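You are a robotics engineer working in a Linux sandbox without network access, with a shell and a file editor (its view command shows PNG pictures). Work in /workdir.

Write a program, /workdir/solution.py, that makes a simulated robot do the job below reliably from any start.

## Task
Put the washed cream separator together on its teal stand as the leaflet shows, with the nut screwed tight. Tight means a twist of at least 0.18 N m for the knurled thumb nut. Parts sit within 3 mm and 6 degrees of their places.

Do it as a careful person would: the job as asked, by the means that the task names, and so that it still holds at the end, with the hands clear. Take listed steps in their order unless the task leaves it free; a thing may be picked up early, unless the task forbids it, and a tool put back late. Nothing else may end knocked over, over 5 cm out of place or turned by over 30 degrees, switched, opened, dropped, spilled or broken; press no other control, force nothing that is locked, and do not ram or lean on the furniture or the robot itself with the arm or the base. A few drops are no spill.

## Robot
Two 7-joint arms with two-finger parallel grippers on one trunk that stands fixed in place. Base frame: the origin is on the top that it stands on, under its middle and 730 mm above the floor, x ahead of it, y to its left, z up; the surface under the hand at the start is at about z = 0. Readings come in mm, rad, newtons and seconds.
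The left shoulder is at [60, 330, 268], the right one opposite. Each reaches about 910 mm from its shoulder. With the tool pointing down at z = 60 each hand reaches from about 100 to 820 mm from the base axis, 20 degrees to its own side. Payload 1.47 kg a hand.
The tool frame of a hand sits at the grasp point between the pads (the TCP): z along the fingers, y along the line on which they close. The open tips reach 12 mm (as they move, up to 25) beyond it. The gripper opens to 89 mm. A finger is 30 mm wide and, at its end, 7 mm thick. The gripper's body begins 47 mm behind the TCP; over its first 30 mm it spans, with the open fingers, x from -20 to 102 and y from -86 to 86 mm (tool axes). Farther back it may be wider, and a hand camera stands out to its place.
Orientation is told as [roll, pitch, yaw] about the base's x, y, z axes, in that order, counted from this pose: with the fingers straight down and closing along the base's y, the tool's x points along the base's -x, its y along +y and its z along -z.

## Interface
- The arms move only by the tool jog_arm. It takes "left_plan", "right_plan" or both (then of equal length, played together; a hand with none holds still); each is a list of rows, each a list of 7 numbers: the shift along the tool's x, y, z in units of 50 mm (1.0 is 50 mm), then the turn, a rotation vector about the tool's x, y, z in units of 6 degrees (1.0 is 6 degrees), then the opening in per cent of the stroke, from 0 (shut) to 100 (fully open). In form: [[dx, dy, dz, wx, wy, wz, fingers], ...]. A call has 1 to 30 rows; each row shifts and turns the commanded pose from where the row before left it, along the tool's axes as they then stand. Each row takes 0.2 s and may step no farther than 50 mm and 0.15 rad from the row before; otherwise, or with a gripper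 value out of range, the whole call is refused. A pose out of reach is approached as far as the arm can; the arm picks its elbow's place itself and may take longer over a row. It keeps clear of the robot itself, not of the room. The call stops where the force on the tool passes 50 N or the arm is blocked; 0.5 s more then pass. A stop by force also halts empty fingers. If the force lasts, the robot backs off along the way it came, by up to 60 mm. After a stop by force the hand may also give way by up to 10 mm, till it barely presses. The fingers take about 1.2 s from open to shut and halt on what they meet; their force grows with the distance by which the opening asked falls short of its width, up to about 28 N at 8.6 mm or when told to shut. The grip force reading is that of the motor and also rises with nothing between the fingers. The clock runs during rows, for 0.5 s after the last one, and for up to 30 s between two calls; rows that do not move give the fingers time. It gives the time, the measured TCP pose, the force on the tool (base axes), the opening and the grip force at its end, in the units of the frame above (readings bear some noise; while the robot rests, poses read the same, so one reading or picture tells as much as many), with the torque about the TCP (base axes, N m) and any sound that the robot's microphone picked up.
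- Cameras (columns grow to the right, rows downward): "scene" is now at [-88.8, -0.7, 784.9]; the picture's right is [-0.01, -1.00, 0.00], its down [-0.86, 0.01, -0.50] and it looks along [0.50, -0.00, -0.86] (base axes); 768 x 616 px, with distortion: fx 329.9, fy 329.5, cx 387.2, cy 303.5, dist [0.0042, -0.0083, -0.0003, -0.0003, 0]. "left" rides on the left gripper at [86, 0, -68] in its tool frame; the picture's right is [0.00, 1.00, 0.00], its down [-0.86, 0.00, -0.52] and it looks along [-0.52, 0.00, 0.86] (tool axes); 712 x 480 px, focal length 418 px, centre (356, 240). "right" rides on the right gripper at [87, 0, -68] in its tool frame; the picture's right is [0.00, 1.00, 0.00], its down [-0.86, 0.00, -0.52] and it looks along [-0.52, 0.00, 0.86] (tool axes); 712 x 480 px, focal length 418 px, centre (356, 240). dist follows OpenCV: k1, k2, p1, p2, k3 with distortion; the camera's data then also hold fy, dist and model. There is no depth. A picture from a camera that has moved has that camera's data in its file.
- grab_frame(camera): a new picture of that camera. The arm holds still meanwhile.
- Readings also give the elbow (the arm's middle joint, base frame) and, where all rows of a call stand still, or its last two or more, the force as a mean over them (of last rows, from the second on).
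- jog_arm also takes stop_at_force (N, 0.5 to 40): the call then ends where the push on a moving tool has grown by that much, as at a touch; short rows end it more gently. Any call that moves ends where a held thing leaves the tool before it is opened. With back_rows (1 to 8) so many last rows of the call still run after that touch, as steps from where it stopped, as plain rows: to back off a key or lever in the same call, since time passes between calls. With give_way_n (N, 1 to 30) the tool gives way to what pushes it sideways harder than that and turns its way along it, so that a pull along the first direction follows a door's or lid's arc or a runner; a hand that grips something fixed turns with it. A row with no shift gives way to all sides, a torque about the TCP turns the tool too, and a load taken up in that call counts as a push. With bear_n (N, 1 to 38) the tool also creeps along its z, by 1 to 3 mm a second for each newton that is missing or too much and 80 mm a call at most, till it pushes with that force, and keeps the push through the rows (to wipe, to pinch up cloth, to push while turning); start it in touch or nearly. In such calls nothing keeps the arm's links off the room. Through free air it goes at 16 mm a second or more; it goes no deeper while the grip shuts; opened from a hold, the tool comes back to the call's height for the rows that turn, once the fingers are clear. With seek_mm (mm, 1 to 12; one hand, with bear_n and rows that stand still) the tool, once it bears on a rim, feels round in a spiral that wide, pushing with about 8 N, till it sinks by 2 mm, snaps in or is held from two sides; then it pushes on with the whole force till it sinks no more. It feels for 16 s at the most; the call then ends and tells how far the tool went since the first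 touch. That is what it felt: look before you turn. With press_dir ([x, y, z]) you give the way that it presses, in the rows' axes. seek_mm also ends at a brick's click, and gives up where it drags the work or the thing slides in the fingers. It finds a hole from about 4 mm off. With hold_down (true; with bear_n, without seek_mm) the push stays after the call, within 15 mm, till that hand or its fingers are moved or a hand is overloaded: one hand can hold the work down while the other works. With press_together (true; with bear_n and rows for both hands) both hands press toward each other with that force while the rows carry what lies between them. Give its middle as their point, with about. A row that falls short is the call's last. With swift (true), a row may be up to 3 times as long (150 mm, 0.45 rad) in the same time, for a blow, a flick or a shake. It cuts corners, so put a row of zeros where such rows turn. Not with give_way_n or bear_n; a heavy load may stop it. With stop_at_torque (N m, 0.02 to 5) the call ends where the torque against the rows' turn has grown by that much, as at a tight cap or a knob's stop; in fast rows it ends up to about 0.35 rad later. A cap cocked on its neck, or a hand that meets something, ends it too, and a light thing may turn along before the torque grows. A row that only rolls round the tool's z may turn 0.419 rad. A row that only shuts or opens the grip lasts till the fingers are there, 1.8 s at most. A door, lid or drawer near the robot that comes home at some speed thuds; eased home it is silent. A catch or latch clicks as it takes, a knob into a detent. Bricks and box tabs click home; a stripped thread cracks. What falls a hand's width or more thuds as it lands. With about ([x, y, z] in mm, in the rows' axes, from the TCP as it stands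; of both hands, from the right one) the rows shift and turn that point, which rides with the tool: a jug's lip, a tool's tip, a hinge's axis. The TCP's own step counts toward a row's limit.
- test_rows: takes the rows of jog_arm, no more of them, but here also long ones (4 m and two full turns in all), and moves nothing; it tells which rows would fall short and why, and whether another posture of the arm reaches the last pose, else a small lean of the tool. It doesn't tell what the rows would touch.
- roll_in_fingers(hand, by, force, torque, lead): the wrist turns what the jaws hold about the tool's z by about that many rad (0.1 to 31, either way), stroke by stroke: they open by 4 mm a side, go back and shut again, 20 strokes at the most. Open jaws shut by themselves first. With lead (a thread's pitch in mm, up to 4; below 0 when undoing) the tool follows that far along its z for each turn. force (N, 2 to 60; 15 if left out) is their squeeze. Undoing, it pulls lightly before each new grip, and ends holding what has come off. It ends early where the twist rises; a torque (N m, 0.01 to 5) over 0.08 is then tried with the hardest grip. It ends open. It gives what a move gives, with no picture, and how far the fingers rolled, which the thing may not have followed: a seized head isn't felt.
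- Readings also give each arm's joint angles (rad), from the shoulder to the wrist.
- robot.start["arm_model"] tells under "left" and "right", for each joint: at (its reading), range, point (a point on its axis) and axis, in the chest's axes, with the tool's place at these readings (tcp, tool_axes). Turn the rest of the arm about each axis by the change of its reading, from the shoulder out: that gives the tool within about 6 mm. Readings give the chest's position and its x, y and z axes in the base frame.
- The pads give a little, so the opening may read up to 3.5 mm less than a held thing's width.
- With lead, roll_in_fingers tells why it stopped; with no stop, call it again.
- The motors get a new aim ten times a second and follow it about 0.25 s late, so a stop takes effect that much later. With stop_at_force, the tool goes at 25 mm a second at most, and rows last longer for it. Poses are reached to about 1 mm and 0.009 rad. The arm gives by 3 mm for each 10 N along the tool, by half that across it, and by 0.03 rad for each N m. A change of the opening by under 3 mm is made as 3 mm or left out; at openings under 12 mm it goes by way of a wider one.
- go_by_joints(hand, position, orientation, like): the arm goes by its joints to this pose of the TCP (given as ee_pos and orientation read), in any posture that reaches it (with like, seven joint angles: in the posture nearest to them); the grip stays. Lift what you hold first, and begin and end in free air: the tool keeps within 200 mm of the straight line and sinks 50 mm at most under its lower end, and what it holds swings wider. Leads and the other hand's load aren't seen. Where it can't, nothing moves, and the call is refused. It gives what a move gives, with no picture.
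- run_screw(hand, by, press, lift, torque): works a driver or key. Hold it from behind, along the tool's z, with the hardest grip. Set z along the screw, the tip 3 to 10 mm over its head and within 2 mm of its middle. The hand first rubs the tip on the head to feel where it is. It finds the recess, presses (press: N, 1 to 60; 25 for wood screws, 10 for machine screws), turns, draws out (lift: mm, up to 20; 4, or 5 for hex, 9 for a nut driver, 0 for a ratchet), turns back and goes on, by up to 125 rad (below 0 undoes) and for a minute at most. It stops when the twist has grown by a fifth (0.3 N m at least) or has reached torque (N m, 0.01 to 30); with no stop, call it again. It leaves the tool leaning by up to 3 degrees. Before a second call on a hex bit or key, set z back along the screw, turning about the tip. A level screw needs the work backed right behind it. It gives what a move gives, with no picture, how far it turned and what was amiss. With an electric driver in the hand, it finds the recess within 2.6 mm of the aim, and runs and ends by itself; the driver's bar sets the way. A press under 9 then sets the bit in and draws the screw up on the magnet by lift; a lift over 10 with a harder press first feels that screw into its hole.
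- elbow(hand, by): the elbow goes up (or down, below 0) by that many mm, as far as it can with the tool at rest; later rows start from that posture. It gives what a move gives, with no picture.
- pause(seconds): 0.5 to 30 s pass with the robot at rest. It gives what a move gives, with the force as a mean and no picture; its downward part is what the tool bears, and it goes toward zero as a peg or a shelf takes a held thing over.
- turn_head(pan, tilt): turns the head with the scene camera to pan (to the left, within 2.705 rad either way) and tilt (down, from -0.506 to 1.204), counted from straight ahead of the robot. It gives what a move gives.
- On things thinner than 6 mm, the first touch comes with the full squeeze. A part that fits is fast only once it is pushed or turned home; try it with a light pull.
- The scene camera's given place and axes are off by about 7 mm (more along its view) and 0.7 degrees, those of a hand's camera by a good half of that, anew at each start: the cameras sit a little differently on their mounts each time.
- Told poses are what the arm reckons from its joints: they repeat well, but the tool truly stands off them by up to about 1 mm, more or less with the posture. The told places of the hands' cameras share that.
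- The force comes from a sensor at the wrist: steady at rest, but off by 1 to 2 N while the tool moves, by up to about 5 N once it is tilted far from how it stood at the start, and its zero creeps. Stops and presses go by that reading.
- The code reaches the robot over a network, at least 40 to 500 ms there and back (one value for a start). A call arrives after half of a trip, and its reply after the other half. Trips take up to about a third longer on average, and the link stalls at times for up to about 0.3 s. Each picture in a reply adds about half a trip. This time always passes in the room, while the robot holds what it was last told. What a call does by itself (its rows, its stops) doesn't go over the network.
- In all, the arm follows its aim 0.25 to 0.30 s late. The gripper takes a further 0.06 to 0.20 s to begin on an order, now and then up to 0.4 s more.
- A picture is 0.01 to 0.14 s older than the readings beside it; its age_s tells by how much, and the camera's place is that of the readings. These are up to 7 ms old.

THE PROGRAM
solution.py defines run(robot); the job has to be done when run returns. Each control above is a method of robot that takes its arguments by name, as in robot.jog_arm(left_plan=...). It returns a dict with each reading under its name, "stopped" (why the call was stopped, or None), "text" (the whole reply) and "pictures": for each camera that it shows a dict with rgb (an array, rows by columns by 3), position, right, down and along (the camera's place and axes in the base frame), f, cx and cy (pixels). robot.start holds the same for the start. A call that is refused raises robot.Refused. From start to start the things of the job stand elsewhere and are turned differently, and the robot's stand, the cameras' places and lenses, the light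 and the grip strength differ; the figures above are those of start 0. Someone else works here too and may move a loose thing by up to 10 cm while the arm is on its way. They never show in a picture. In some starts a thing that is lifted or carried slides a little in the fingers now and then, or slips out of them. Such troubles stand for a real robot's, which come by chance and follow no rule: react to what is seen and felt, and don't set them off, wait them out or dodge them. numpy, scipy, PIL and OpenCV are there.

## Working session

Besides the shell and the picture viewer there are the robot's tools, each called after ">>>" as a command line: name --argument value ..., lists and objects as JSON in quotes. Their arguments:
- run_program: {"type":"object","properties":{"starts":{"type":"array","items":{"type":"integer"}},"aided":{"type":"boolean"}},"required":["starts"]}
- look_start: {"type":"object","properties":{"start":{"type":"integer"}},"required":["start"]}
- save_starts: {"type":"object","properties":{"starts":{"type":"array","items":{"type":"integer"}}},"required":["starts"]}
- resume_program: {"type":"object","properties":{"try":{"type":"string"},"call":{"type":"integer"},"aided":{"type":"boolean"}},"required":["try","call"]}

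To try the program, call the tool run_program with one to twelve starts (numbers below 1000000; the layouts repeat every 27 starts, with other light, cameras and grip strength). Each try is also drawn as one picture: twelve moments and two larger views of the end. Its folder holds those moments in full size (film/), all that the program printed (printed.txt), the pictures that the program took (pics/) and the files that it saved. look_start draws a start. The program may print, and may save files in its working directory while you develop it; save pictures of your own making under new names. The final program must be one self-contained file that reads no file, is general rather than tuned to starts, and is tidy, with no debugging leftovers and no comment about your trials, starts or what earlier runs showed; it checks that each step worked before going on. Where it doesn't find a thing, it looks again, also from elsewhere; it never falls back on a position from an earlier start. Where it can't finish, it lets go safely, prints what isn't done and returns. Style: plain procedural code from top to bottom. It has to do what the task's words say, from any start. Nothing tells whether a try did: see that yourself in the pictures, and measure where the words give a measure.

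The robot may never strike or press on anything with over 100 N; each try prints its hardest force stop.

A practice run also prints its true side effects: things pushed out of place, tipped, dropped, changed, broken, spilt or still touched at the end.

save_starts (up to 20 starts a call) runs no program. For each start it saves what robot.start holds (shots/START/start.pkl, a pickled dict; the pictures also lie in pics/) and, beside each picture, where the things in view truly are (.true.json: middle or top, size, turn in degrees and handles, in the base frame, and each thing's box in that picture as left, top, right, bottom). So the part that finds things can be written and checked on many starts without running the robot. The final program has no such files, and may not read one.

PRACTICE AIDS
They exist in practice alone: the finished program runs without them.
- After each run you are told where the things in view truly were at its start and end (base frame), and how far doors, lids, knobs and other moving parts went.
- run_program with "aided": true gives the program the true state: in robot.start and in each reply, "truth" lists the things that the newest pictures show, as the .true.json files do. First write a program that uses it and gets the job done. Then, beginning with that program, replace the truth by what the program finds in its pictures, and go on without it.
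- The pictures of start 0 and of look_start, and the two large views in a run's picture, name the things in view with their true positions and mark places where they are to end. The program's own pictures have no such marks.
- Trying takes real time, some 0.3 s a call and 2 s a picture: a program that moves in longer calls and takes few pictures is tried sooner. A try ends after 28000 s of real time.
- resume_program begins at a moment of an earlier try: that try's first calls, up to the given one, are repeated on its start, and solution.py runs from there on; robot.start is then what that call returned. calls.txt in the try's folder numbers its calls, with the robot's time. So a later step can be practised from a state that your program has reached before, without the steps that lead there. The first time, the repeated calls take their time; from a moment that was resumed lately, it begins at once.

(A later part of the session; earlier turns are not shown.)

```bash
cd /workdir; cat src/a_head.py src/b_geometry.py src/d_motion.py
```

```text
"""Puts the cream separator together on its stand, in the order of the leaflet.

Lengths are in mm and angles in degrees. A pose is a position and a matrix of axes; the pose of a
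part is that of the middle of its foot. A model is a list of (shape, height of its foot).
"""
from itertools import permutations, product

import cv2
import numpy as np
from scipy.optimize import least_squares
from scipy.spatial.transform import Rotation

UP = np.array([0.0, 0.0, 1.0])
FINGERS_DOWN = np.diag([-1.0, 1.0, -1.0])
TABLE, BOARD = 0.0, 12.0
LEVEL = (1.5, 1.5, 0, 0, 0, 0)

# Round shapes: half of the cross-section, as (radius, height).
PROFILES = {
    "stand": [(68, 2), (58, 65), (51.2, 71.6)],
    "collar": [(51.2, 71.6), (51.2, 89.7), (46.8, 89.2), (46.8, 71.4)],
    "spindle": [(32, 79), (32.2, 87.7), (23, 88), (23.1, 90.8), (5.9, 90.8), (5.9, 157), (5.2, 167), (0, 167)],
    "seal": [(29.5, 0), (29.5, 3), (25.3, 3), (25.3, 0)],
    "peg": [(23, -14), (23, 4.5), (0, 4.5)],
    "distributor": [(25, 0), (25, 3.2), (11.7, 13.2), (9.5, 15), (9.5, 45.5), (6.6, 46.4), (6.6, 0)],
    "disc": [(26, 0), (13.4, 13.3), (10.1, 13.3)],
    "parting disc": [(26, 0), (13.5, 13.6), (13.3, 27.2), (10.1, 28.3), (10.1, 12.7)],
    "hood": [(30.6, 0), (30.5, 36.1), (17.2, 49.8), (17.3, 65.2), (6.5, 65.2), (6.5, 57)],
    "nut": [(15, 0), (15, 12), (5.8, 12), (5.8, 0)],
    "skim pan": [(51.1, 6), (51.1, 57.8), (46.8, 57.2), (46.8, 33), (20.7, 58)],
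    "cream pan": [(51.1, 6), (51.1, 35.8), (46.8, 35.2), (46.8, 8), (20.6, 25.6)],
    "float chamber": [(51.1, 6), (51.1, 39.9), (46.8, 39.2), (46.8, 9), (3.7, 9)],
    "float": [(28, 2), (27.8, 14), (26, 16), (0, 16)],
    "tank": [(51, 6), (69.7, 27.5), (74.8, 81.2), (69.7, 81.2), (66.5, 30), (46.5, 9), (11, 9), (11, 28.1),
             (6.6, 26.8), (6.8, 8.8)],
    "tap": [(5.4, 0), (5.8, 81)],
    "tip": [(5.3, 0), (5.5, 4)],
    "holder": [(13, 0), (13, 23.7), (7.3, 23.7)],
}
# Square shapes: the middle, the half sizes and the pitch of each box.
BOXES = {
    "switch": [((0, -63.3, 30), (12.3, 2.2, 7), 0)],
    "rocker": [((-4.6, -68.2, 31), (4.2, 1.5, 4.5), 0)],
    "cross": [((0, 0, -7), (33, 3, 7), 0), ((0, 0, -7), (3, 33, 7), 0)],
    "skim spout": [((81, 0, 30), (30, 9, 1), 7), *[((81, side, 35), (30, 0.9, 6), 7) for side in (-9.8, 9.8)]],
    "cream spout": [((81, 0, 8), (30, 9, 1), 7), *[((81, side, 13), (30, 0.9, 6), 7) for side in (-9.8, 9.8)]],
    "handle": [((12.5, 0, 87), (20.6, 4.6, 6.6), 0)],
}
# Hues, as the shares of red, green and blue.
RED, BRASS, WOOD = (0.57, 0.24, 0.19), (0.51, 0.37, 0.12), (0.45, 0.335, 0.215)
TEAL, BLUE, YELLOW = (0.2, 0.4, 0.4), (0.21, 0.33, 0.46), (0.5, 0.39, 0.11)
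STEEL, IVORY = (0.343, 0.337, 0.32), (0.36, 0.345, 0.295)
HUES = {"stand": TEAL, "collar": IVORY, "spindle": STEEL, "switch": STEEL, "rocker": RED, "seal": RED, "peg": WOOD,
        "cross": WOOD, "distributor": IVORY, "disc": STEEL, "parting disc": BRASS, "hood": STEEL, "nut": BRASS,
        "skim pan": BLUE, "skim spout": BLUE, "cream pan": YELLOW, "cream spout": YELLOW,
        "float chamber": IVORY, "float": RED, "tank": IVORY, "tap": RED, "tip": RED, "handle": RED, "holder": WOOD}
STAND = [("stand", 0), ("collar", 0), ("spindle", 0)]
SWITCH = [("switch", 0), ("rocker", 0)]

# The leaflet's steps: each part, and the height of its foot over that of the stand.
STEPS = [("seal", 88), ("distributor", 91), *[("disc", 95.5 + 3 * k) for k in range(8)], ("parting disc", 119.5),
         ("hood", 91), ("nut", 156), ("skim pan", 84), ("cream pan", 136), ("float chamber", 166),
         ("float", 175), ("tank", 200), ("tap", 209)]
# What sticks out from a part, and its bearing in the leaflet, where the stand's switch is at -90.
POINTERS = {"skim pan": ("skim spout", 215), "cream pan": ("cream spout", -20), "tap": ("handle", 0)}
# For each part: the hand, the height at which it waits, and its grip: how far from the axis, how high,
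# the width there, and the opening with which the fingers come.
PARTS = {
    "seal": dict(hand="right", rest=26, out=25, high=7, width=9, wide=20),
    "distributor": dict(hand="right", rest=BOARD, out=0, high=33, width=19, wide=40),
    "disc": dict(hand="right", rest=29.8, out=0, high=-1, width=52, wide=66),
    "parting disc": dict(hand="right", rest=30, out=0, high=23, width=26, wide=44),
    "hood": dict(hand="right", rest=BOARD, out=0, high=59, width=34, wide=52),
    "nut": dict(hand="right", rest=BOARD, out=0, high=10, width=30, wide=48),
    "skim pan": dict(hand="left", rest=BOARD, out=47.7, high=57, width=6, wide=16),
    "cream pan": dict(hand="left", rest=BOARD, out=47.7, high=31, width=6, wide=16),
    "float chamber": dict(hand="left", rest=BOARD, out=47.7, high=33, width=6, wide=18),
    "float": dict(hand="left", rest=BOARD, out=0, high=11, width=56, wide=72),
    "tank": dict(hand="left", rest=BOARD, out=71, high=70, width=7, wide=22),
    "tap": dict(hand="left", rest=BOARD, out=12, high=89, width=10, wide=26),
}
# The bearings from the stand in which each hand looks for parts, round after round.
LOOKOUTS = {"right": [(-55, -25, 15), (-70, -40, -10, 30, 70), (-55, -25, 15)],
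            "left": [(75, 115, 150), (40, 95, 135, 175), (75, 115, 150)]}
# How far the stand must seem to have moved, in one picture of each hand, for that to be believed.
SLACK = {"right": 0, "left": 2}

state = {}


# ---------------------------------------------------------------- geometry

def unit(vectors):
    return vectors / (np.linalg.norm(vectors, axis=-1, keepdims=True) + 1e-12)


def toward(angle):
    """The level direction with this bearing."""
    angle = np.radians(angle)
    return np.stack([np.cos(angle), np.sin(angle), 0 * angle], -1)


def bearing(vector):
    return np.degrees(np.arctan2(vector[1], vector[0]))


def wrapped(angle):
    return (angle + 180) % 360 - 180


def apart(first, second):
    """The level distance between two points."""
    return np.hypot(first[0] - second[0], first[1] - second[1])


def at_height(point, height):
    return np.array([point[0], point[1], height], float)


def turn(vector):
    return cv2.Rodrigues(np.radians(np.array(vector, float)))[0]


def leaning(direction, angle):
    """The turn that tips an upright thing toward a bearing."""
    return turn(angle * toward(direction + 90))


def pointing_down(yaw):
    return turn(yaw * UP) @ FINGERS_DOWN


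def placed(pose, points):
    return pose[0] + points @ pose[1].T


def chained(first, second):
    return placed(first, second[0]), first[1] @ second[1]


def inverse(pose):
    return -pose[0] @ pose[1], pose[1].T


def nudged(pose, change, pivot=None):
    """The pose, shifted along and turned about its own axes, or those of a pivot."""
    pivot = pivot or pose
    return chained(chained(pivot, (np.array(change[:3], float), turn(change[3:]))), chained(inverse(pivot), pose))


def finger_reach(width):
    """How far the fingertips stand beyond the TCP at this opening."""
    return np.sqrt(55 ** 2 - (width / 2 - 9) ** 2) - 30


# ---------------------------------------------------------------- moving

def command(name, **arguments):
    reply = getattr(state["robot"], name)(**arguments)
    state["readings"].update(reply)
    return reply


def tool_pose(hand):
    axes = Rotation.from_euler("xyz", state["readings"][hand + "_orientation"]).as_matrix() @ FINGERS_DOWN
    return np.array(state["readings"][hand + "_ee_pos"], float), axes


def opening(hand):
    return state["readings"][hand + "_gripper_width"]


def shoulder(hand):
    return np.add(state["arms"][hand]["point"][0], state["readings"]["chest position"])


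def easy_yaw(hand, point):
    """The yaw with which the wrist is in the middle of its range over a point."""
    return 180 + bearing(point - shoulder(hand))


def wrist_twist(hand, pose):
    return wrapped(bearing(-pose[1][:, 0]) - easy_yaw(hand, pose[0]))


def posture(hand, pose):
    """The joint angles that reach a pose with the elbow up, over the line from the shoulder to the wrist."""
    arm = state["arms"][hand]
    usual = np.array([np.radians(bearing(pose[0] - shoulder(hand))) * arm["axis"][0][2], 0, 0, 1.8, 0, 1.2, 0])

    def misses(joints):
        link = np.array(state["readings"]["chest position"], float), np.eye(3)
        for angle, axis, point in zip(np.degrees(joints - arm["at"]), np.array(arm["axis"]), arm["point"]):
            link = chained(link, (point - turn(angle * axis) @ point, turn(angle * axis)))
        shift, axes = chained(inverse(pose), chained(link, (np.array(arm["tcp"]), np.transpose(arm["tool_axes"]))))
        return np.r_[shift, 200 * Rotation.from_matrix(axes).as_rotvec(), 0.01 * (joints - usual), joints[2]]

    low, high = np.transpose(arm["range"])
    return least_squares(misses, usual, bounds=(low + 0.05, high - 0.05), max_nfev=60).x.tolist()


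def glide(hand, *poses, step=45, **options):
    """Moves the tool through the poses in straight lines. Tells whether it got there."""
    rows, start = [], state["aim"][hand]
    for before, after in zip((start, *poses), poses):
        shift, axes = chained(inverse(before), after)
        twist = Rotation.from_matrix(axes).as_rotvec(degrees=True)
        count = int(max(np.linalg.norm(shift) / step, np.linalg.norm(twist) / 8)) + 1
        rows += [np.r_[shift @ turn(twist * k / count) / count / 50, twist / count / 6,
                       state["fingers"][hand]].tolist() for k in range(count)]
    state["aim"][hand] = poses[-1]
    for first in range(0, len(rows), 30):
        reply = command("jog_arm", **{hand + "_plan": rows[first:first + 30]}, **options)
        if "row's line" in (reply["stopped"] or ""):
            line = unit(poses[-1][0] - start[0])
            state["aim"][hand] = start[0] + line * ((tool_pose(hand)[0] - start[0]) @ line), poses[-1][1]
            return False
        if reply["stopped"] or "out of reach" in reply["text"]:
            state["aim"][hand] = tool_pose(hand)
            return not reply["stopped"] and np.linalg.norm(tool_pose(hand)[0] - poses[-1][0]) < 2
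    return True


def feel(hand, pose, step=4, force=3):
    """Moves the tool gently till it touches something. Tells whether it got to the pose."""
    return glide(hand, pose, step=step, stop_at_force=force)


def set_fingers(hand, width):
    state["fingers"][hand] = min(width / 0.889, 100)
    if abs(opening(hand) - width) > 1:
        glide(hand, state["aim"][hand])


def raised(pose, by):
    return pose[0] + by * UP, pose[1]


def backed(pose, by):
    return pose[0] - by * pose[1][:, 2], pose[1]


def travel(hand, pose, height):
    """Takes the tool up to a height, across, and down to the pose."""
    if state["aim"][hand][0][2] < height - 1:
        glide(hand, raised(state["aim"][hand], height - state["aim"][hand][0][2]))
    here, above = state["aim"][hand], raised(pose, max(height - pose[0][2], 0))
    try:
        reply = command("go_by_joints", hand=hand, position=above[0].tolist(), like=posture(hand, above),
                        orientation=Rotation.from_matrix(above[1] @ FINGERS_DOWN).as_euler("xyz").tolist())
        state["aim"][hand] = tool_pose(hand) if reply["stopped"] else above
    except state["robot"].Refused:
        middle = (here[0] + above[0]) / 2
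        yaw = easy_yaw(hand, middle) + (wrist_twist(hand, here) + wrist_twist(hand, above)) / 2
        glide(hand, (middle, pointing_down(yaw)), above, step=30)
    if np.linalg.norm(state["aim"][hand][0] - pose[0]) > 0.1:
        glide(hand, above, pose)


def park(hand):
    spot = at_height(shoulder(hand), 380) + (380, 0, 0)
    travel(hand, (spot, pointing_down(180)), 380)
```

```bash
cd /workdir; cat src/c_vision.py
```

```text
# ---------------------------------------------------------------- pictures

def make_view(camera, picture):
    """Prepares a picture: its smoothed colours, their hues and the directions of its edges."""
    rgb = cv2.GaussianBlur(np.asarray(picture["rgb"], np.float32), (0, 0), 0.8)
    shade = np.log(rgb + 25)
    slope = (cv2.Sobel(shade, -1, 1, 0) + 1j * cv2.Sobel(shade, -1, 0, 1)) / 8
    axes = Rotation.from_matrix([picture["right"], picture["down"], picture["along"]]).as_matrix().T
    return {"camera": camera, "pose": (np.array(picture["position"], float), axes), "rgb": rgb,
            "focal": picture["f"], "centre": picture["cx"] - 0.5 + 1j * (picture["cy"] - 0.5),
            "edges": (slope ** 2).sum(2) / ((abs(slope) ** 2).sum(2) + 0.0012),
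            "hues": (rgb + 2) / (rgb + 2).sum(2, keepdims=True), "glare": rgb.max(2) > 245,
            "free": np.pad(np.full(np.subtract(rgb.shape[:2], 6), 2000, np.float32), 3)}


def camera_pose(view, change=0.0):
    return nudged(view["pose"], state["mount"][view["camera"]] + change)


def project(view, points, change=0.0):
    """The pixels of points, as complex numbers: column + i row."""
    eye, axes = camera_pose(view, change)
    local = (points - eye) @ axes
    return (local[..., 0] + 1j * local[..., 1]) / np.maximum(local[..., 2], 1) * view["focal"] + view["centre"]


def depth(view, points):
    eye, axes = camera_pose(view)
    return points @ axes[:, 2] - eye @ axes[:, 2]


def covered(view, corners):
    """The view without all that lies behind the body with these corners."""
    pixels = project(view, corners)
    hull = cv2.convexHull(np.int32(np.c_[pixels.real, pixels.imag]))
    body = cv2.fillConvexPoly(np.full_like(view["free"], 2000), hull, float(depth(view, corners).mean()))
    return {**view, "free": np.minimum(view["free"], body)}


def without_fingers(view, tool, width):
    tip, pad = finger_reach(width), width / 2
    for side in (-1, 1):
        for inner, outer, front, back in ((-1, 14, 1, -38), (-6, 38, -36, -65)):
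            corners = product((-16, 16), (side * (pad + inner), side * (pad + outer)), (tip + front, tip + back))
            view = covered(view, placed(tool, np.array(list(corners))))
    return view


def look(camera):
    view = make_view(camera, command("grab_frame", camera=camera)["pictures"][camera])
    return view if camera == "scene" else without_fingers(view, tool_pose(camera), opening(camera))


def pixels_of(view, points):
    """The rows and columns of points, and which of them are in the picture and not covered."""
    pixels, (rows, columns) = project(view, points) + 0.5 + 0.5j, view["free"].shape
    index = np.clip(pixels.imag, 0, rows - 1).astype(int), np.clip(pixels.real, 0, columns - 1).astype(int)
    return index, abs(depth(view, points)) < view["free"][index]


# ---------------------------------------------------------------- what a model looks like

def walls_of(model):
    """The straight pieces of the cross-sections, each as two radii and heights."""
    walls = [(r0, h0 + foot, r1, h1 + foot) for shape, foot in model if shape in PROFILES
             for (r0, h0), (r1, h1) in zip(PROFILES[shape], PROFILES[shape][1:])]
    return np.array(walls, float).reshape(-1, 4)


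def corners_of(walls):
    """The ends of walls, but for those where one runs smoothly into the next."""
    slopes = unit(walls[:, 2:] - walls[:, :2])
    smooth = (walls[1:, :2] == walls[:-1, 2:]).all(1) & ((slopes[1:] * slopes[:-1]).sum(1) > 0.99)
    return sorted(set(map(tuple, walls.reshape(-1, 2))) - set(map(tuple, walls[1:][smooth, :2])))


def radius_of(model):
    return walls_of(model)[:, ::2].max()


def rims(model):
    """Points on all circles of a model."""
    return np.vstack([radius * toward(np.arange(0, 360, 15)) + height * UP
                      for radius, height in walls_of(model).reshape(-1, 2)])


def boxes_of(model):
    """The boxes of a model, each as its middle and its three half sides."""
    return [(middle + foot * UP, (turn((0, pitch, 0)) * halves).T)
            for shape, foot in model for middle, halves, pitch in BOXES.get(shape, [])]


def faces_of(model, eye):
    """The faces of the boxes that are turned to the eye, each as its middle and two half sides."""
    return [(middle + side * out, first, second) for middle, sides in boxes_of(model)
            for (out, first, second), side in product(permutations(sides), (-1, 1))
            if side * out @ (eye - middle - side * out) > 0]


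def unhidden(model, points, eye):
    """Tells which points a model leaves in view of the eye."""
    r0, h0, r1, h1 = walls_of(model).T[..., None]
    h1 = h1 + 0.01 * (h1 == h0)
    flare = (r1 - r0) / (h1 - h0)
    (x, y, z), (dx, dy, dz) = points.T, unit(eye - points).T
    radius = r0 + flare * (z - h0)
    a = dx ** 2 + dy ** 2 - (flare * dz) ** 2 + 1e-12
    b = x * dx + y * dy - radius * flare * dz
    square = b ** 2 - a * (x ** 2 + y ** 2 - radius ** 2)
    seen = np.ones(len(points), bool)
    for sign in (-1, 1):
        way = (sign * np.sqrt(abs(square)) - b) / a
        height = z + way * dz
        seen &= ~((square > 0) & (way > 0.8) & ((height - h0) * (height - h1) <= 0)).any(0)
    for middle, sides in boxes_of(model):
        start, ray = np.array([points - middle, unit(eye - points)]) @ np.linalg.inv(sides)
        enters, leaves = np.sort([(side - start) / (ray + 1e-12) for side in (-1, 1)], axis=0)
        seen &= leaves.min(1) < np.maximum(enters.max(1), 0.8)
    return seen


def outline(model, eye, spacing, among):
    """Points on the edges that a model shows to the eye, and the directions of the edges there."""
    walls, points, tangents = walls_of(model), [], []
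    for radius, height in corners_of(walls):
        angles = np.linspace(0, 360, int(30 * radius ** 0.5 / spacing), endpoint=False)
        points.append(radius * toward(angles) + height * UP)
        tangents.append(toward(angles + 90))
    lines = [(centre + side * first - second, centre + side * first + second)
             for centre, first, second in faces_of(model, eye) for side in (-1, 1)]
    for r0, h0, r1, h1 in walls[walls[:, 1] != walls[:, 3]]:
        cosine = (r0 + (r1 - r0) * (eye[2] - h0) / (h1 - h0)) / (np.hypot(*eye[:2]) + 1e-6)
        for side in (-1, 1) if abs(cosine) < 1 else ():
            flank = toward(bearing(eye) + side * np.degrees(np.arccos(cosine)))
            lines.append((r0 * flank + h0 * UP, r1 * flank + h1 * UP))
    for first, last in lines:
        count = int(np.linalg.norm(last - first) / spacing)
        points.append(np.linspace(first, last, count + 2)[1:-1])
        tangents.append(np.tile(unit(last - first), (count, 1)))
    points, tangents = np.vstack(points), np.vstack(tangents)
    seen = unhidden([*model, *among], points, eye)
    return points[seen], tangents[seen]


def skin(model, eye, among):
    """Points on the faces that a model shows to the eye, and their hues."""
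    points, hues = [], []
    for piece in model:
        for r0, h0, r1, h1 in walls_of([piece]):
            count = int(np.sqrt(np.hypot(r1 - r0, h1 - h0) * (r0 + r1)) / 2) + 3
            points += list((r0 + r1) / 2 * toward(np.arange(count) * 360 / count) + (h0 + h1) / 2 * UP)
        points += [centre + share * first for centre, first, _ in faces_of([piece], eye) for share in (-0.6, 0.6)]
        hues += [HUES[piece[0]]] * (len(points) - len(hues))
    seen = unhidden([*model, *among], np.array(points), eye)
    return np.array(points)[seen], np.array(hues)[seen]


# ---------------------------------------------------------------- matching models to pictures

def likeness(view, model, pose, shifts=np.zeros((1, 3)), among=()):
    """How well hues and edges agree with the model, from 0 to 1, for each shift of its pose."""
    eye = placed(inverse(pose), camera_pose(view)[0])
    points, hues = skin(model, eye, among)
    index, seen = pixels_of(view, placed(pose, points) + shifts[:, None])
    seen &= ~view["glare"][index]
    miss = np.linalg.norm(view["hues"][index] - hues, axis=2) / (0.07 + 0.2 * np.linalg.norm(hues - 1 / 3, axis=1))
    scores = (seen / (1 + miss ** 4)).sum(1) / np.maximum(seen.sum(1), 1)
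    scores[scores < 0.25] = 0
    if scores.any():
        points, tangents = outline(model, eye, 4, among)
        index, seen = pixels_of(view, placed(pose, points) + shifts[scores > 0, None])
        agreement = (view["edges"][index] * edge_normals(view, pose, points, tangents).conj() ** 2).real
        scores[scores > 0] *= (agreement * seen).sum(1) / np.maximum(seen.sum(1), 0.6 * len(points) + 1)
    return scores


def edge_normals(view, pose, points, tangents):
    along = project(view, placed(pose, points + 0.1 * tangents)) - project(view, placed(pose, points))
    return 1j * along / (abs(along) + 1e-9)


def grid(step, *reaches):
    """Shifts in steps, up to so far either way along x, y and z."""
    return np.array(list(product(*[np.arange(-reach, reach + step / 2, step) for reach in reaches])), float)


def best_match(views, model, poses, shifts=np.zeros((1, 3)), among=()):
    """The likeness and the pose of the best among all shifts of these poses."""
    scores = np.mean([[likeness(view, model, pose, shifts, among) for pose in poses] for view in views], 0)
    which, shift = np.unravel_index(scores.argmax(), scores.shape)
    return scores.max(), (poses[which][0] + shifts[shift], poses[which][1])


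def paired_edges(view, model, pose, width, change, among):
    """Pairs points of the outline with edges of the picture within so many pixels."""
    points, tangents = outline(model, placed(inverse(pose), camera_pose(view, change)[0]), 2, among)
    normals = edge_normals(view, pose, points, tangents)
    offsets = np.arange(-width, width + 0.1, 0.2)
    across = project(view, placed(pose, points), change)[:, None] + normals[:, None] * offsets
    before, after = [cv2.remap(view["rgb"], np.float32(side.real), np.float32(side.imag), cv2.INTER_CUBIC)
                     for side in (across - 0.6 * normals[:, None], across + 0.6 * normals[:, None])]
    contrast = np.linalg.norm(after - before, axis=2)
    peaks = contrast[:, 1:-1] * (contrast[:, 1:-1] >= np.maximum(contrast[:, :-2], contrast[:, 2:]))
    best, each = (np.sqrt(peaks) * np.exp(-(offsets[1:-1] / width) ** 2)).argmax(1), np.arange(len(points))
    good = pixels_of(view, placed(pose, points))[1] & (peaks[each, best] > 5)
    return points[good], normals[good], across[each, best + 1][good]


def refined(views, model, pose, spread, mount_spread=(0,) * 6, widths=(5, 3, 2, 2), among=(), pivot=None):
    """Fits a model to the edges in the views.

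    The spreads tell how far its pose and the camera's mount may be off, along and about their axes.
    """
    spreads, values = np.array([*spread, *mount_spread], float), np.zeros(12)
    free = np.flatnonzero(spreads)

    def misses(trial, pairs):
        return np.concatenate([
            ((project(view, placed(nudged(pose, trial[:6], pivot), points), trial[6:]) - pixels) * normals.conj()).real
            for view, (points, normals, pixels) in zip(views, pairs)])

    for width in widths:
        pairs = [paired_edges(view, model, nudged(pose, values[:6], pivot), width, values[6:], among)
                 for view in views]
        miss, prior, step = misses(values, pairs), 2 / spreads[free] ** 2, np.zeros(len(free))
        slopes = np.array([misses(trial, pairs) - miss for trial in values + 0.01 * np.eye(12)[free]]) / 0.01
        for _ in range(15):
            weighted = slopes / (1 + ((miss + step @ slopes) * 5 / width) ** 2)
            step = -np.linalg.solve(weighted @ slopes.T + np.diag(prior), weighted @ miss + prior * values[free])
        values[free] += step
    state["mount"][views[0]["camera"]] += values[6:]
    return nudged(pose, values[:6], pivot)


def plainest(view, model, poses, margin, among=()):
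    """The likeness and the pose of the first of these poses, unless a later one is more alike by the margin."""
    scores = np.array([likeness(view, model, pose, among=among)[0] for pose in poses])
    best = np.argmax(scores - margin * np.arange(len(poses)))
    return scores[best], poses[best]


def sightings(views, model, height, middle, reach, step):
    """The places around a middle where an upright model seems to stand, as (likeness, pose), the best first."""
    found, shifts = [], grid(step, 15 * step, 15 * step, 0)
    tiles = at_height(middle, height) + grid(30 * step, reach, reach, 0)
    for view in views:
        near = pixels_of(view, tiles[:, None] + shifts[::30])[1].any(1)
        found += [best_match([view], model, [(tile, np.eye(3))], shifts)
                  for tile in tiles[near] if apart(tile, middle) <= reach]
    found.sort(key=lambda entry: -entry[0])
    found, size = [entry for entry in found if entry[0] > 0.2], radius_of(model)
    return [(score, pose) for rank, (score, pose) in enumerate(found)
            if all(apart(pose[0], other[0]) > 1.5 * size for _, other in found[:rank])]
```

```bash
cd /workdir; cat src/e_find.py
```

```text
# ---------------------------------------------------------------- the stand

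def stack_top():
    return BOARD + walls_of(state["stack"])[:, 1::2].max()


def over_stand(hand, rise, yaw=None):
    """A tool pose so far over the top of what is on the stand."""
    spot = at_height(state["stand"][0], stack_top() + rise)
    return spot, pointing_down(easy_yaw(hand, spot) if yaw is None else yaw)


def spot_stand():
    """Finds the stand roughly with the scene camera, turning the head if need be."""
    for pan in (0.0, 0.4, -0.4):
        command("turn_head", pan=pan, tilt=1.0)
        found = sightings([look("scene")], state["stack"], BOARD, (450, 0), 480, step=4)
        if found and found[0][0] > 0.3:
            state["stand"] = found[0][1]
            return
    raise LookupError("the stand was not found")


def calibrate(hand):
    """Looks at the stand from all round, to learn where it is and how the camera sits on the hand."""
    views, places = [], []
    for twist, rise in ((0, 150), (-135, 60), (-45, 90), (45, 60), (135, 90), (90, 170), (-90, 170)):
        yaw = easy_yaw(hand, state["stand"][0]) + twist
        travel(hand, over_stand(hand, rise, yaw), stack_top() + 55)
        view = watch_stand(hand)
        if places and apart(state["stand"][0], places[-1]) > 25:
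            return calibrate(hand)
        views.append(view)
        places.append(state["stand"][0])
    rows, sides = [], []
    for view, place in zip(views, places):
        eye, axes = camera_pose(view)
        ray = unit(place + 90 * UP - eye)
        across = np.eye(3) - np.outer(ray, ray)
        rows.append(np.c_[across[:, :2], -across @ axes[:, :2]])
        sides.append(across[:, :2] @ place[:2])
    solved = np.linalg.lstsq(np.vstack(rows), np.concatenate(sides), rcond=None)[0]
    state["mount"][hand][:2] += solved[2:]
    state["stand"] = refined(views, state["stack"], (at_height(solved, BOARD), state["stand"][1]),
                             (3, 3, 0, 0, 0, 0), (3, 3, 3, 0.4, 0.4, 0.4), widths=(8, 6, 4, 3, 2, 2))


def update_stand(view, reach, slack, among=()):
    """Tells whether a view shows the stand within reach of its known place, and notes a change beyond the slack."""
    shifts = grid(1 if reach < 20 else 2, reach, reach, 0)
    score, pose = best_match([view], state["stack"], [state["stand"]], shifts, among)
    pose = refined([view], state["stack"], pose, LEVEL, among=among)
    seen = max(score, likeness(view, state["stack"], pose, among=among)[0]) > 0.3
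    if seen and apart(pose[0], state["stand"][0]) > slack:
        state["stand"] = pose
    return seen


def watch_stand(hand, slack=0):
    """Takes a picture that shows the stand, looking for it anew if it is no longer there."""
    for _ in range(3):
        view = look(hand)
        if update_stand(view, 44, slack):
            return view
        park(hand)
        spot_stand()
        travel(hand, over_stand(hand, 130), stack_top() + 130)
    raise LookupError("the stand was lost from sight")


def read_switch(hand):
    """Learns how the stand is turned, from its switch."""
    poses = [(state["stand"][0], turn(angle * UP)) for angle in range(0, 360, 2)]
    for twist in (90, 0, 160, -90, -160):
        spot, axes = over_stand(hand, 60, easy_yaw(hand, state["stand"][0]) + twist)
        travel(hand, (spot + 90 * axes[:, 0], axes), stack_top() + 55)
        view = look(hand)
        facing = [pose for pose in poses if placed(inverse(pose), camera_pose(view)[0])[1] < -110]
        score, pose = best_match([view], SWITCH, facing)
        if score > 0.3:
            state["stand"] = refined([view], SWITCH, pose, (0, 0, 0, 0, 0, 3))
            return
    raise LookupError("the stand's switch was not found")


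# ---------------------------------------------------------------- finding parts

def model_of(name):
    return [(name, 0)] + ([(POINTERS[name][0], 0)] if name in POINTERS else [])


def waiting_model(name):
    return model_of(name) + [("holder", 0)] * (name == "tap")


def with_bearing(view, name, pose):
    """The pose of a part, turned about the vertical till its spout or handle is where the view shows it."""
    if name in POINTERS:
        body, pointer = model_of(name)
        for angles in (np.arange(-180, 180, 3), np.arange(-6, 6.1, 0.5)):
            poses = [(pose[0], turn(angle * UP) @ pose[1]) for angle in angles]
            score, turned = best_match([view], [pointer], poses, among=[body])
            pose = turned if score > 0.15 else pose
    return pose


def fitted(view, name, pose):
    """The likeness and the pose of a waiting part near a sighting."""
    model = waiting_model(name)
    if name == "tap":
        leanings = [(pose[0], turn(angle * UP) @ turn((0, 3.5, 0))) for angle in range(0, 360, 8)]
        pose = best_match([view], model, leanings, grid(1.3, 4, 4, 0))[1]
        pose = refined([view], model[:2], pose, (1, 1, 0, 0.5, 0.5, 4), among=model[2:])
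    else:
        pose = with_bearing(view, name, refined([view], model[:1], pose, LEVEL, widths=(3, 2, 2)))
    return likeness(view, model, pose)[0], pose


def identify(views, middle, reach, step):
    """The parts that wait around a middle, as (name, pose). Where several would fit, the most alike is taken."""
    waiting, found, parts = [name for name, _ in state["steps"]], [], []
    for name in set(waiting):
        body = [piece for piece in waiting_model(name) if piece[0] in PROFILES]
        for rest in {PARTS[name]["rest"], BOARD, TABLE}:
            for _, pose in sightings(views, body, rest, middle, reach, step)[:waiting.count(name) + 3]:
                showing = [view for view in views if pixels_of(view, placed(pose, rims(body)))[1].mean() > 0.6]
                fits = sorted((fitted(view, name, pose) for view in showing), key=lambda fit: -fit[0])
                if fits and fits[0][0] > 0.47 and apart(pose[0], state["stand"][0]) > 60 + radius_of(body):
                    score = np.mean([score for score, _ in fits[:2]]) - 0.07 * (rest == TABLE)
                    found.append((score, name, fits[0][1]))
    state["scores"] = []
    for score, name, pose in sorted(found, key=lambda entry: -entry[0]):
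        alone = all(apart(pose[0], place[0]) > radius_of(model_of(name)) + radius_of(model_of(other)) - 8
                    for other, place in parts)
        if score > 0.33 and alone and name in waiting:
            waiting.remove(name)
            parts.append((name, pose))
            state["scores"].append(score)
    return parts


def lookout(hand, direction):
    """Takes a picture straight down on the board beside the stand."""
    target = state["stand"][0] + 290 * toward(direction)
    outward = bearing(target - shoulder(hand))
    spot = shoulder(hand) + np.clip(apart(target, shoulder(hand)), 280, 660) * toward(outward)
    travel(hand, (at_height(spot, 340), leaning(outward, -24) @ pointing_down(outward + 180)), stack_top() + 55)
    set_fingers(hand, 89)
    return look(hand)


def close_look(hand, name, guess):
    """Measures a part from just over it. Gives None if it is not there."""
    spot, axes = backed(choose_grip(hand, name, guess), 75)
    if hand == "left":
        spot = at_height(guess[0], spot[2] + 25) + 35 * axes[:, 0]
    travel(hand, (spot, axes), stack_top() + 45)
    set_fingers(hand, 89)
    return dict(identify([look(hand)], guess[0], 0, 1.2)).get(name)


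def locate(hand, name):
    """The pose of the next such part, with the hand over it. Gives None if it is nowhere to be seen."""
    for directions in ((), *LOOKOUTS[hand]):
        if directions:
            state["seen"] = identify([lookout(hand, way) for way in directions], state["stand"][0], 600, 2.5)
        while name in (names := [other for other, _ in state["seen"]]):
            pose = close_look(hand, name, state["seen"].pop(names.index(name))[1])
            if pose:
                return pose
    return None


# ---------------------------------------------------------------- choosing a grip

def posts(model, pose):
    """Upright cylinders that enclose a model, each as the middle of its top and its radius."""
    found = []
    for shape, foot in model:
        if shape in PROFILES:
            radius, height = np.max(PROFILES[shape], 0)
            found.append((placed(pose, (foot + height) * UP), radius))
        for middle, halves, _ in BOXES.get(shape, []):
            found += [(placed(pose, middle + np.array([share * halves[0], 0, foot + halves[2] + 3])), halves[1] + 4)
                      for share in (-0.8, 0, 0.8)]
    return found


def clearance(points):
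    """The least gap between these points and the stand or the waiting parts."""
    around = posts(state["stack"], state["stand"])
    around += [post for name, pose in state["seen"] for post in posts(model_of(name), pose)]
    return min(np.maximum(apart(points.T, top) - radius, points[:, 2] - top[2]).min() for top, radius in around)


def hand_points(width):
    """Points on the underside of the hand, in the tool's frame."""
    tip, pad = finger_reach(width), width / 2
    return np.array([*product((-15, 0, 15), (-pad - 12, pad + 12), (tip, tip - 20)),
                     *product((-15, 15), (-pad - 36, pad + 36), (tip - 40,)),
                     *product(np.linspace(-20, 102, 9), np.linspace(-86, 86, 12), (-47,))])


def grip_pose(hand, name, pose, side, flipped):
    """The tool pose that grips a part with the fingers closing along a bearing, in the part's own axes."""
    part = PARTS[name]
    contact = placed(pose, part["out"] * toward(0 if name == "tap" else side) + part["high"] * UP)
    axes = pose[1] @ leaning(side, 3 * (name == "tank")) @ pointing_down(side + (-90 if flipped else 90))
    if not part["out"]:
        stretch = np.clip((apart(contact, shoulder(hand)) - 660) / 4.4, 0, 36)
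        axes = axes @ turn((0, stretch, 0))
    return backed((contact, axes), finger_reach(part["width"]) - 7)


def seat_pose(name, height):
    stand = state["stand"]
    return stand[0] + height * UP, stand[1] @ turn(POINTERS[name][1] * UP) if name in POINTERS else np.eye(3)


def choose_grip(hand, name, pose):
    """The grip that is clear of the neighbours and easy for the arm, both here and on the stand."""
    def merit(tool):
        on_stand = chained(seat_pose(name, 0), chained(inverse(pose), tool))
        twist, later = abs(wrist_twist(hand, tool)), abs(wrist_twist(hand, on_stand))
        reach = apart(tool[0], shoulder(hand))
        room = min(clearance(placed(tool, hand_points(PARTS[name]["wide"]))), 12)
        strain = max(twist, later, 155) - 155 + max(225 - reach, 0) + twist * (0.3 if reach > 680 else 0.01)
        return room - strain - 0.005 * later

    sides = (90,) if name == "tap" else range(90, 271, 15) if name in POINTERS else range(0, 360, 10)
    flips = (False,) if name == "seal" or not PARTS[name]["out"] else (False, True)
    return max((grip_pose(hand, name, pose, side, flipped) for side in sides for flipped in flips), key=merit)
```

```bash
cd /workdir; cat src/f_steps.py; ls runs | tail -30
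```

```text
# ---------------------------------------------------------------- taking parts

def holds(hand, name):
    return state["fingers"][hand] == 0 and abs(opening(hand) - PARTS[name]["width"]) < 4


def check_hold(hand, name):
    if not holds(hand, name):
        raise RuntimeError(f"the {name} is not in the fingers")


def take_hold(hand, name, pose):
    """Closes the fingers on a part. Gives its pose in the tool's frame."""
    grip = choose_grip(hand, name, pose)
    set_fingers(hand, PARTS[name]["wide"])
    if abs(wrist_twist(hand, grip) - wrist_twist(hand, state["aim"][hand])) > 40:
        travel(hand, backed(grip, 60), stack_top() + 45)
    glide(hand, backed(grip, 60), step=20)
    tips_open, tips_shut = [placed(grip, hand_points(PARTS[name][key]))[:, 2].min() - min(pose[0][2], BOARD)
                            for key in ("wide", "width")]
    if tips_shut < 1:
        grip = raised(grip, -tips_shut)
        feel(hand, raised(grip, 4))
        feel(hand, raised(grip, -6), step=1, force=2)
        glide(hand, raised(state["aim"][hand], tips_open - tips_shut - 0.5))
    elif not feel(hand, grip):
        glide(hand, backed(state["aim"][hand], 1.5))
    if np.linalg.norm(tool_pose(hand)[0] - grip[0]) > 4:
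        raise RuntimeError(f"the fingers met something on the way to the {name}")
    set_fingers(hand, 0)
    check_hold(hand, name)
    hold = chained(inverse(tool_pose(hand)), pose)
    hold[0][1] = chained(inverse(grip), pose)[0][1]
    return hold


def let_go(hand, name):
    set_fingers(hand, max(opening(hand), PARTS[name]["width"]) + (5 if name == "float" else 9))
    glide(hand, raised(state["aim"][hand], 25), step=8)


def unpeg_seal(hand, pose):
    """Lifts the seal off its peg with a touch of both fingers and lays it on the board. Gives its pose there."""
    crosses = [(pose[0], turn(angle * UP)) for angle in range(0, 90, 2)]
    cross = best_match([look(hand)], [("cross", 0)], crosses, among=[("peg", 0), ("seal", 0)])[1]
    ring = 30 * toward(np.arange(0, 360, 20)) + at_height(pose[0], BOARD)
    yaw = max(bearing(cross[1][:, 0]) + np.arange(45, 360, 90),
              key=lambda way: min(clearance(ring + 65 * toward(way)), 5)
              - 0.05 * apart(pose[0] + 65 * toward(way), shoulder(hand)))
    axes = pointing_down(yaw if abs(wrapped(yaw - easy_yaw(hand, pose[0]))) < 130 else yaw + 180)
    way = [(at_height(pose[0] + out * toward(yaw), level), axes)
           for out, level in ((0, 35), (0, 47), (32, 50), (65, 48), (65, 35))]
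    set_fingers(hand, 68)
    travel(hand, raised(way[0], 60), 130)
    if not feel(hand, way[0]):
        raise RuntimeError("the fingers met something on the way to the seal")
    for width in np.arange(57.7, 55.5, -0.4):
        set_fingers(hand, 63)
        set_fingers(hand, width)
        if state["readings"][hand + "_grasp_force"] > 1:
            break
    glide(hand, *way[1:])
    set_fingers(hand, 68)
    glide(hand, raised(way[-1], 75))
    view = look(hand)
    score, flat = best_match([view], [("seal", 0)], [(at_height(way[-1][0], BOARD), np.eye(3))], grid(1, 25, 25, 0))
    if score < 0.5:
        raise RuntimeError("the seal did not land flat on the board")
    return refined([view], [("seal", 0)], flat, LEVEL)


def take_up(hand, name, pose):
    """Lifts a waiting part. Gives its pose in the tool's frame."""
    if name == "seal" and pose[0][2] > BOARD + 5:
        pose = unpeg_seal(hand, pose)
    hold = take_hold(hand, name, pose)
    spot, axes = state["taken at"] = state["aim"][hand]
    glide(hand, (spot + 32 * pose[1][:, 2], axes), step=6)
    check_hold(hand, name)
    return hold


def put_back(hand, name):
    """Frees the hand. A part that is still in it goes back to where it was taken."""
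    if holds(hand, name):
        travel(hand, raised(state["taken at"], 45), stack_top() + PARTS[name]["high"] + 45)
        feel(hand, state["taken at"])
    let_go(hand, name)


# ---------------------------------------------------------------- putting parts on

def measure_hold(view, hand, name, hold):
    """The pose of the held part in the tool's frame; it may have swung or slid between the pads."""
    tool, body = tool_pose(hand), [(name, 0)]
    pads, gripped = backed(tool, 7 - finger_reach(opening(hand))), chained(tool, hold)
    angles = np.arange(-12, 12, 0.3) if name == "tap" else np.arange(-21, 22, 1.5)
    swings = [nudged(gripped, (0, 0, 0, 0, angle, 0), pads) for angle in angles]
    if name == "tap":
        pose = best_match([view], [("tip", 0)], swings, grid(0.5, 0, 1, 0) @ tool[1].T, among=body)[1]
        return chained(inverse(tool), refined([view], body, pose, (0, 0.3, 0, 0.5, 2, 0), pivot=pads))
    slid = best_match([view], body, swings, (grid(0.8, 8, 0, 4.8) + 4.8 * UP) @ tool[1].T)[1]
    spread, widths = ((1, 1, 0.5, 1, 1, 0), (16, 12, 8)) if name == "tank" else ((0.5, 0.3, 0.2, 0.3, 0.6, 0), ())
    poses = [refined([view], body, guess, spread, widths=(*widths, 6, 4, 3, 2), pivot=pads)
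             for guess in (gripped, slid)]
    return chained(inverse(tool), with_bearing(view, name, plainest(view, body, poses, 0.08)[1]))


def tank_socket(view):
    """The seat of the tap in the tank, as the tank stands in this view."""
    tank = best_match([view], state["stack"][-1:], [state["stand"]], grid(1, 6, 6, 0))[1]
    spot, axes = seat_pose("tap", dict(STEPS)["tap"])
    return at_height(refined([view], state["stack"][-1:], tank, LEVEL)[0], spot[2]), axes


def bring_over(hand, name, height, hold):
    """Carries a part to just over its place and lines it up. Gives the tool pose that would seat it."""
    rise = 36 if name == "tap" else stack_top() - BOARD - height + 12
    seated = chained(seat_pose(name, height), inverse(hold))
    travel(hand, raised(seated, rise), stack_top() + 25 + seated[0][2] - BOARD - height)
    check_hold(hand, name)
    view = look(hand)
    hold = measure_hold(view, hand, name, hold)
    view = covered(view, placed(chained(tool_pose(hand), hold), 1.05 * rims([(name, 0)])))
    update_stand(view, 8, SLACK[hand])
    seated = chained(tank_socket(view) if name == "tap" else seat_pose(name, height), inverse(hold))
    glide(hand, raised(seated, rise - 4))
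    return seated


def lower(hand, name, height, seated):
    """Lowers a part till it bears, feeling for the way in if it catches. Tells whether it got down.

    A disc slides down the last bit by itself. The tap is set down against that side of its socket to
    which the handle pulls it, lest it fall askew when it is let go.
    """
    stop = max(109 - height, 9) if name == "disc" else 2.5
    if not feel(hand, raised(seated, stop), step=3) and tool_pose(hand)[0][2] > seated[0][2] + stop + 3:
        glide(hand, *[state["aim"][hand]] * 3, bear_n=4, seek_mm=3)
        state["aim"][hand] = tool_pose(hand)
        if name != "tap":
            seated = at_height(tool_pose(hand)[0], seated[0][2]), seated[1]
        feel(hand, raised(seated, stop), step=3)
    if tool_pose(hand)[0][2] > seated[0][2] + stop + 6:
        return False
    if name == "tap":
        away, back, seated = [nudged(seated, (shift, 0, 0, 0, 0, 0), seat_pose(name, height))
                              for shift in (-3.4, 1.2, 3)]
        feel(hand, raised(away, stop), step=1)
        feel(hand, raised(back, stop), step=1)
    return name == "disc" or not feel(hand, raised(seated, -6), step=1, force=2)


def put_on(hand, name, height, hold):
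    down = lower(hand, name, height, bring_over(hand, name, height, hold)) or not holds(hand, name)
    if down:
        let_go(hand, name)
    return down


def put_seal_on(hand, name, height, hold):
    """Threads the seal over the spindle aslant, so that the held side lands first, beside the step."""
    side = easy_yaw(hand, state["stand"][0]) - 80
    axes = leaning(side, 28) @ pointing_down(side + 90)
    offset = (height + 1) * UP + 27.8 * toward(side) - axes @ (hold[0][0], -2.4, 24)
    travel(hand, raised((state["stand"][0] + offset, axes), 105), stack_top() + 70)
    check_hold(hand, name)
    if not update_stand(look(hand), 8, slack=2):
        return False
    seated = state["stand"][0] + offset, axes
    feel(hand, raised(seated, 10), force=2)
    if feel(hand, raised(seated, -4), step=1.5, force=2) or tool_pose(hand)[0][2] > seated[0][2] + 10:
        return False
    glide(hand, raised(state["aim"][hand], 1.5))
    set_fingers(hand, 15)
    glide(hand, backed(state["aim"][hand], 30), step=6)
    return True


def screw_nut_on(hand, name, height, hold):
    """Starts the nut on its thread in one grip and tries it with a pull, then runs it down and tightens it."""
    yaw = easy_yaw(hand, state["stand"][0]) + 155
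    seated = chained(seat_pose(name, height), inverse(hold))
    seated = bring_over(hand, name, height, nudged(hold, (0, 0, 0, 0, 0, bearing(-seated[1][:, 0]) - yaw)))
    if feel(hand, raised(seated, 6), step=1.5):
        return False
    for _ in range(2):
        command("jog_arm", **{hand + "_plan": [[0, 0, 0, 0, 0, 1.25, 0]] * 21}, bear_n=5)
    state["aim"][hand] = tool_pose(hand)
    if feel(hand, raised(tool_pose(hand), 5), step=1, force=2.5):
        return False
    for _ in range(10):
        reply = command("roll_in_fingers", hand=hand, by=12, force=30, torque=0.25, lead=2)
        state["aim"][hand], state["fingers"][hand] = tool_pose(hand), opening(hand) / 0.889
        if "torque asked" in reply["text"]:
            let_go(hand, name)
            return True
    raise LookupError("the nut did not get tight")


# ---------------------------------------------------------------- checking and correcting

def inspect(hand, name, height):
    """Looks at a part on the stand. Gives its pose, or None if it is not there."""
    body, seat = [(name, 0)], seat_pose(name, height)
    top = max(stack_top(), placed(seat, rims(body))[:, 2].max())
    twist, easy = wrist_twist(hand, state["aim"][hand]), easy_yaw(hand, seat[0])
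    if name in POINTERS:
        twist = min(wrapped(bearing(seat[1][:, 0]) - easy + np.array((-75, 75) if name == "tap" else (150, 210))),
                    key=abs)
    spot, axes = over_stand(hand, top - stack_top() + 45, easy + twist)
    travel(hand, (spot + 45 * axes[:, 0], axes), top + 45)
    set_fingers(hand, 89)
    view, below = look(hand), [(shape, foot - height) for shape, foot in state["stack"]]
    if name == "tap":
        socket = tank_socket(view)
        leanings = [nudged(socket, (0, 0, 0, *angles)) for angles in product((-1.5, 0, 1.5), range(8), (-9, 0, 9))]
        score, pose = best_match([view], model_of(name), leanings, grid(0.5, 1.5, 1.5, 0), among=below)
        pose = refined([view], model_of(name), pose, (1, 1, 0.5, 2, 3, 3), among=below)
        pose = placed(socket, np.array([1, 0, 17])) - 17 * pose[1][:, 2], pose[1]
    else:
        update_stand(view, 5, SLACK[hand], among=[(name, height)])
        seat = seat_pose(name, height)
        down = best_match([view], body, [seat], grid(1, 6, 6, 0), among=below)[1]
        caught = best_match([view], body, [raised(seat, 12)], grid(1, 5, 5, 10), among=below)[1]
        poses = [refined([view], body, down, LEVEL, among=below),
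                 refined([view], body, caught, (1, 1, 1, 3, 3, 0), among=below)]
        score, pose = plainest(view, body, poses, 0.1 if hand == "left" else 0.25, below)
        pose = with_bearing(view, name, pose)
    state["check"] = score
    return pose if score > 0.35 else None


def sits_right(name, height, pose):
    offset = chained(inverse(seat_pose(name, height)), pose)
    angle = np.degrees(Rotation.from_matrix(offset[1]).magnitude())
    return np.linalg.norm(offset[0]) < (1.8 if PARTS[name]["hand"] == "left" else 3.5) and angle < 4


def reseat(hand, name, height, pose):
    """Grips a part that sits badly, eases it up, straightens it and lowers it again."""
    if name in ("seal", "nut"):
        raise LookupError(f"the {name} does not sit right")
    seated = chained(seat_pose(name, height), inverse(take_hold(hand, name, pose)))
    feel(hand, (at_height(seated[0], max(tool_pose(hand)[0][2], seated[0][2]) + 3), seated[1]), step=1, force=5)
    lower(hand, name, height, seated)
    let_go(hand, name)


# ---------------------------------------------------------------- the job

def install(hand, name, height):
    """Fetches a part and puts it on, looking at the stand anew whenever it does not go on.

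    A missing part may have slipped into its place; a disc there can't be told from the one below.
    """
    pose = locate(hand, name)
    if not pose:
        if name != "disc" and inspect(hand, name, height):
            return
        raise LookupError(f"the {name} was not found")
    hold = take_up(hand, name, pose)
    put = {"seal": put_seal_on, "nut": screw_nut_on}.get(name, put_on)
    for _ in range(3):
        if put(hand, name, height, hold):
            return
        spot, axes = over_stand(hand, PARTS[name]["high"] + 70)
        travel(hand, (spot + 80 * axes[:, 0], axes), spot[2])
        watch_stand(hand, slack=3)
    raise RuntimeError(f"the {name} did not go on")


def fit_part(hand, name, height):
    """Does one step of the leaflet, and goes on with it till the part is seen to sit right."""
    pose = None
    for _ in range(7):
        try:
            if pose:
                reseat(hand, name, height, pose)
            else:
                install(hand, name, height)
        except RuntimeError as mishap:
            print(f"Trying again: {mishap}.")
            put_back(hand, name)
            if not pose:
                continue
        pose = inspect(hand, name, height)
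        if pose and sits_right(name, height, pose):
            return
    raise LookupError(f"the {name} could not be made to sit right")


def assemble():
    while state["steps"]:
        name, height = state["steps"][0]
        hand = PARTS[name]["hand"]
        if not state["mount"][hand].any():
            park("left")
            park("right")
            if hand == "right":
                spot_stand()
            calibrate(hand)
            if hand == "left":
                read_switch(hand)
        fit_part(hand, name, height)
        state["stack"].append(state["steps"].pop(0))


def run(robot):
    state.update(robot=robot, readings=dict(robot.start), arms=robot.start["arm_model"], seen=[],
                 stack=list(STAND), steps=list(STEPS), fingers={"left": 100, "right": 100},
                 mount={camera: np.zeros(6) for camera in ("left", "right", "scene")})
    state["aim"] = {hand: tool_pose(hand) for hand in ("left", "right")}
    try:
        assemble()
        print("The separator is together and the nut is tight.")
    except (LookupError, robot.Refused) as trouble:
        names = [name for name, _ in state["steps"]]
        print(f"Stopped: {trouble}. Not done: {', '.join(names)}.")
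        put_back(PARTS[names[0]]["hand"], names[0])
    for hand in ("left", "right"):
        park(hand)
035_start26
035_start9
036_start10
036_start11
036_start12
036_start13
036_start3
036_start4
036_start5
036_start6
036_start7
036_start8
037_start12
038_start12
039_start14
039_start16
039_start17
039_start18
040_start14
041_start19
041_start21
041_start22
041_start23
041_start24
041_start25
041_start45
041_start53
042_start21
043_start24
044_start24
```

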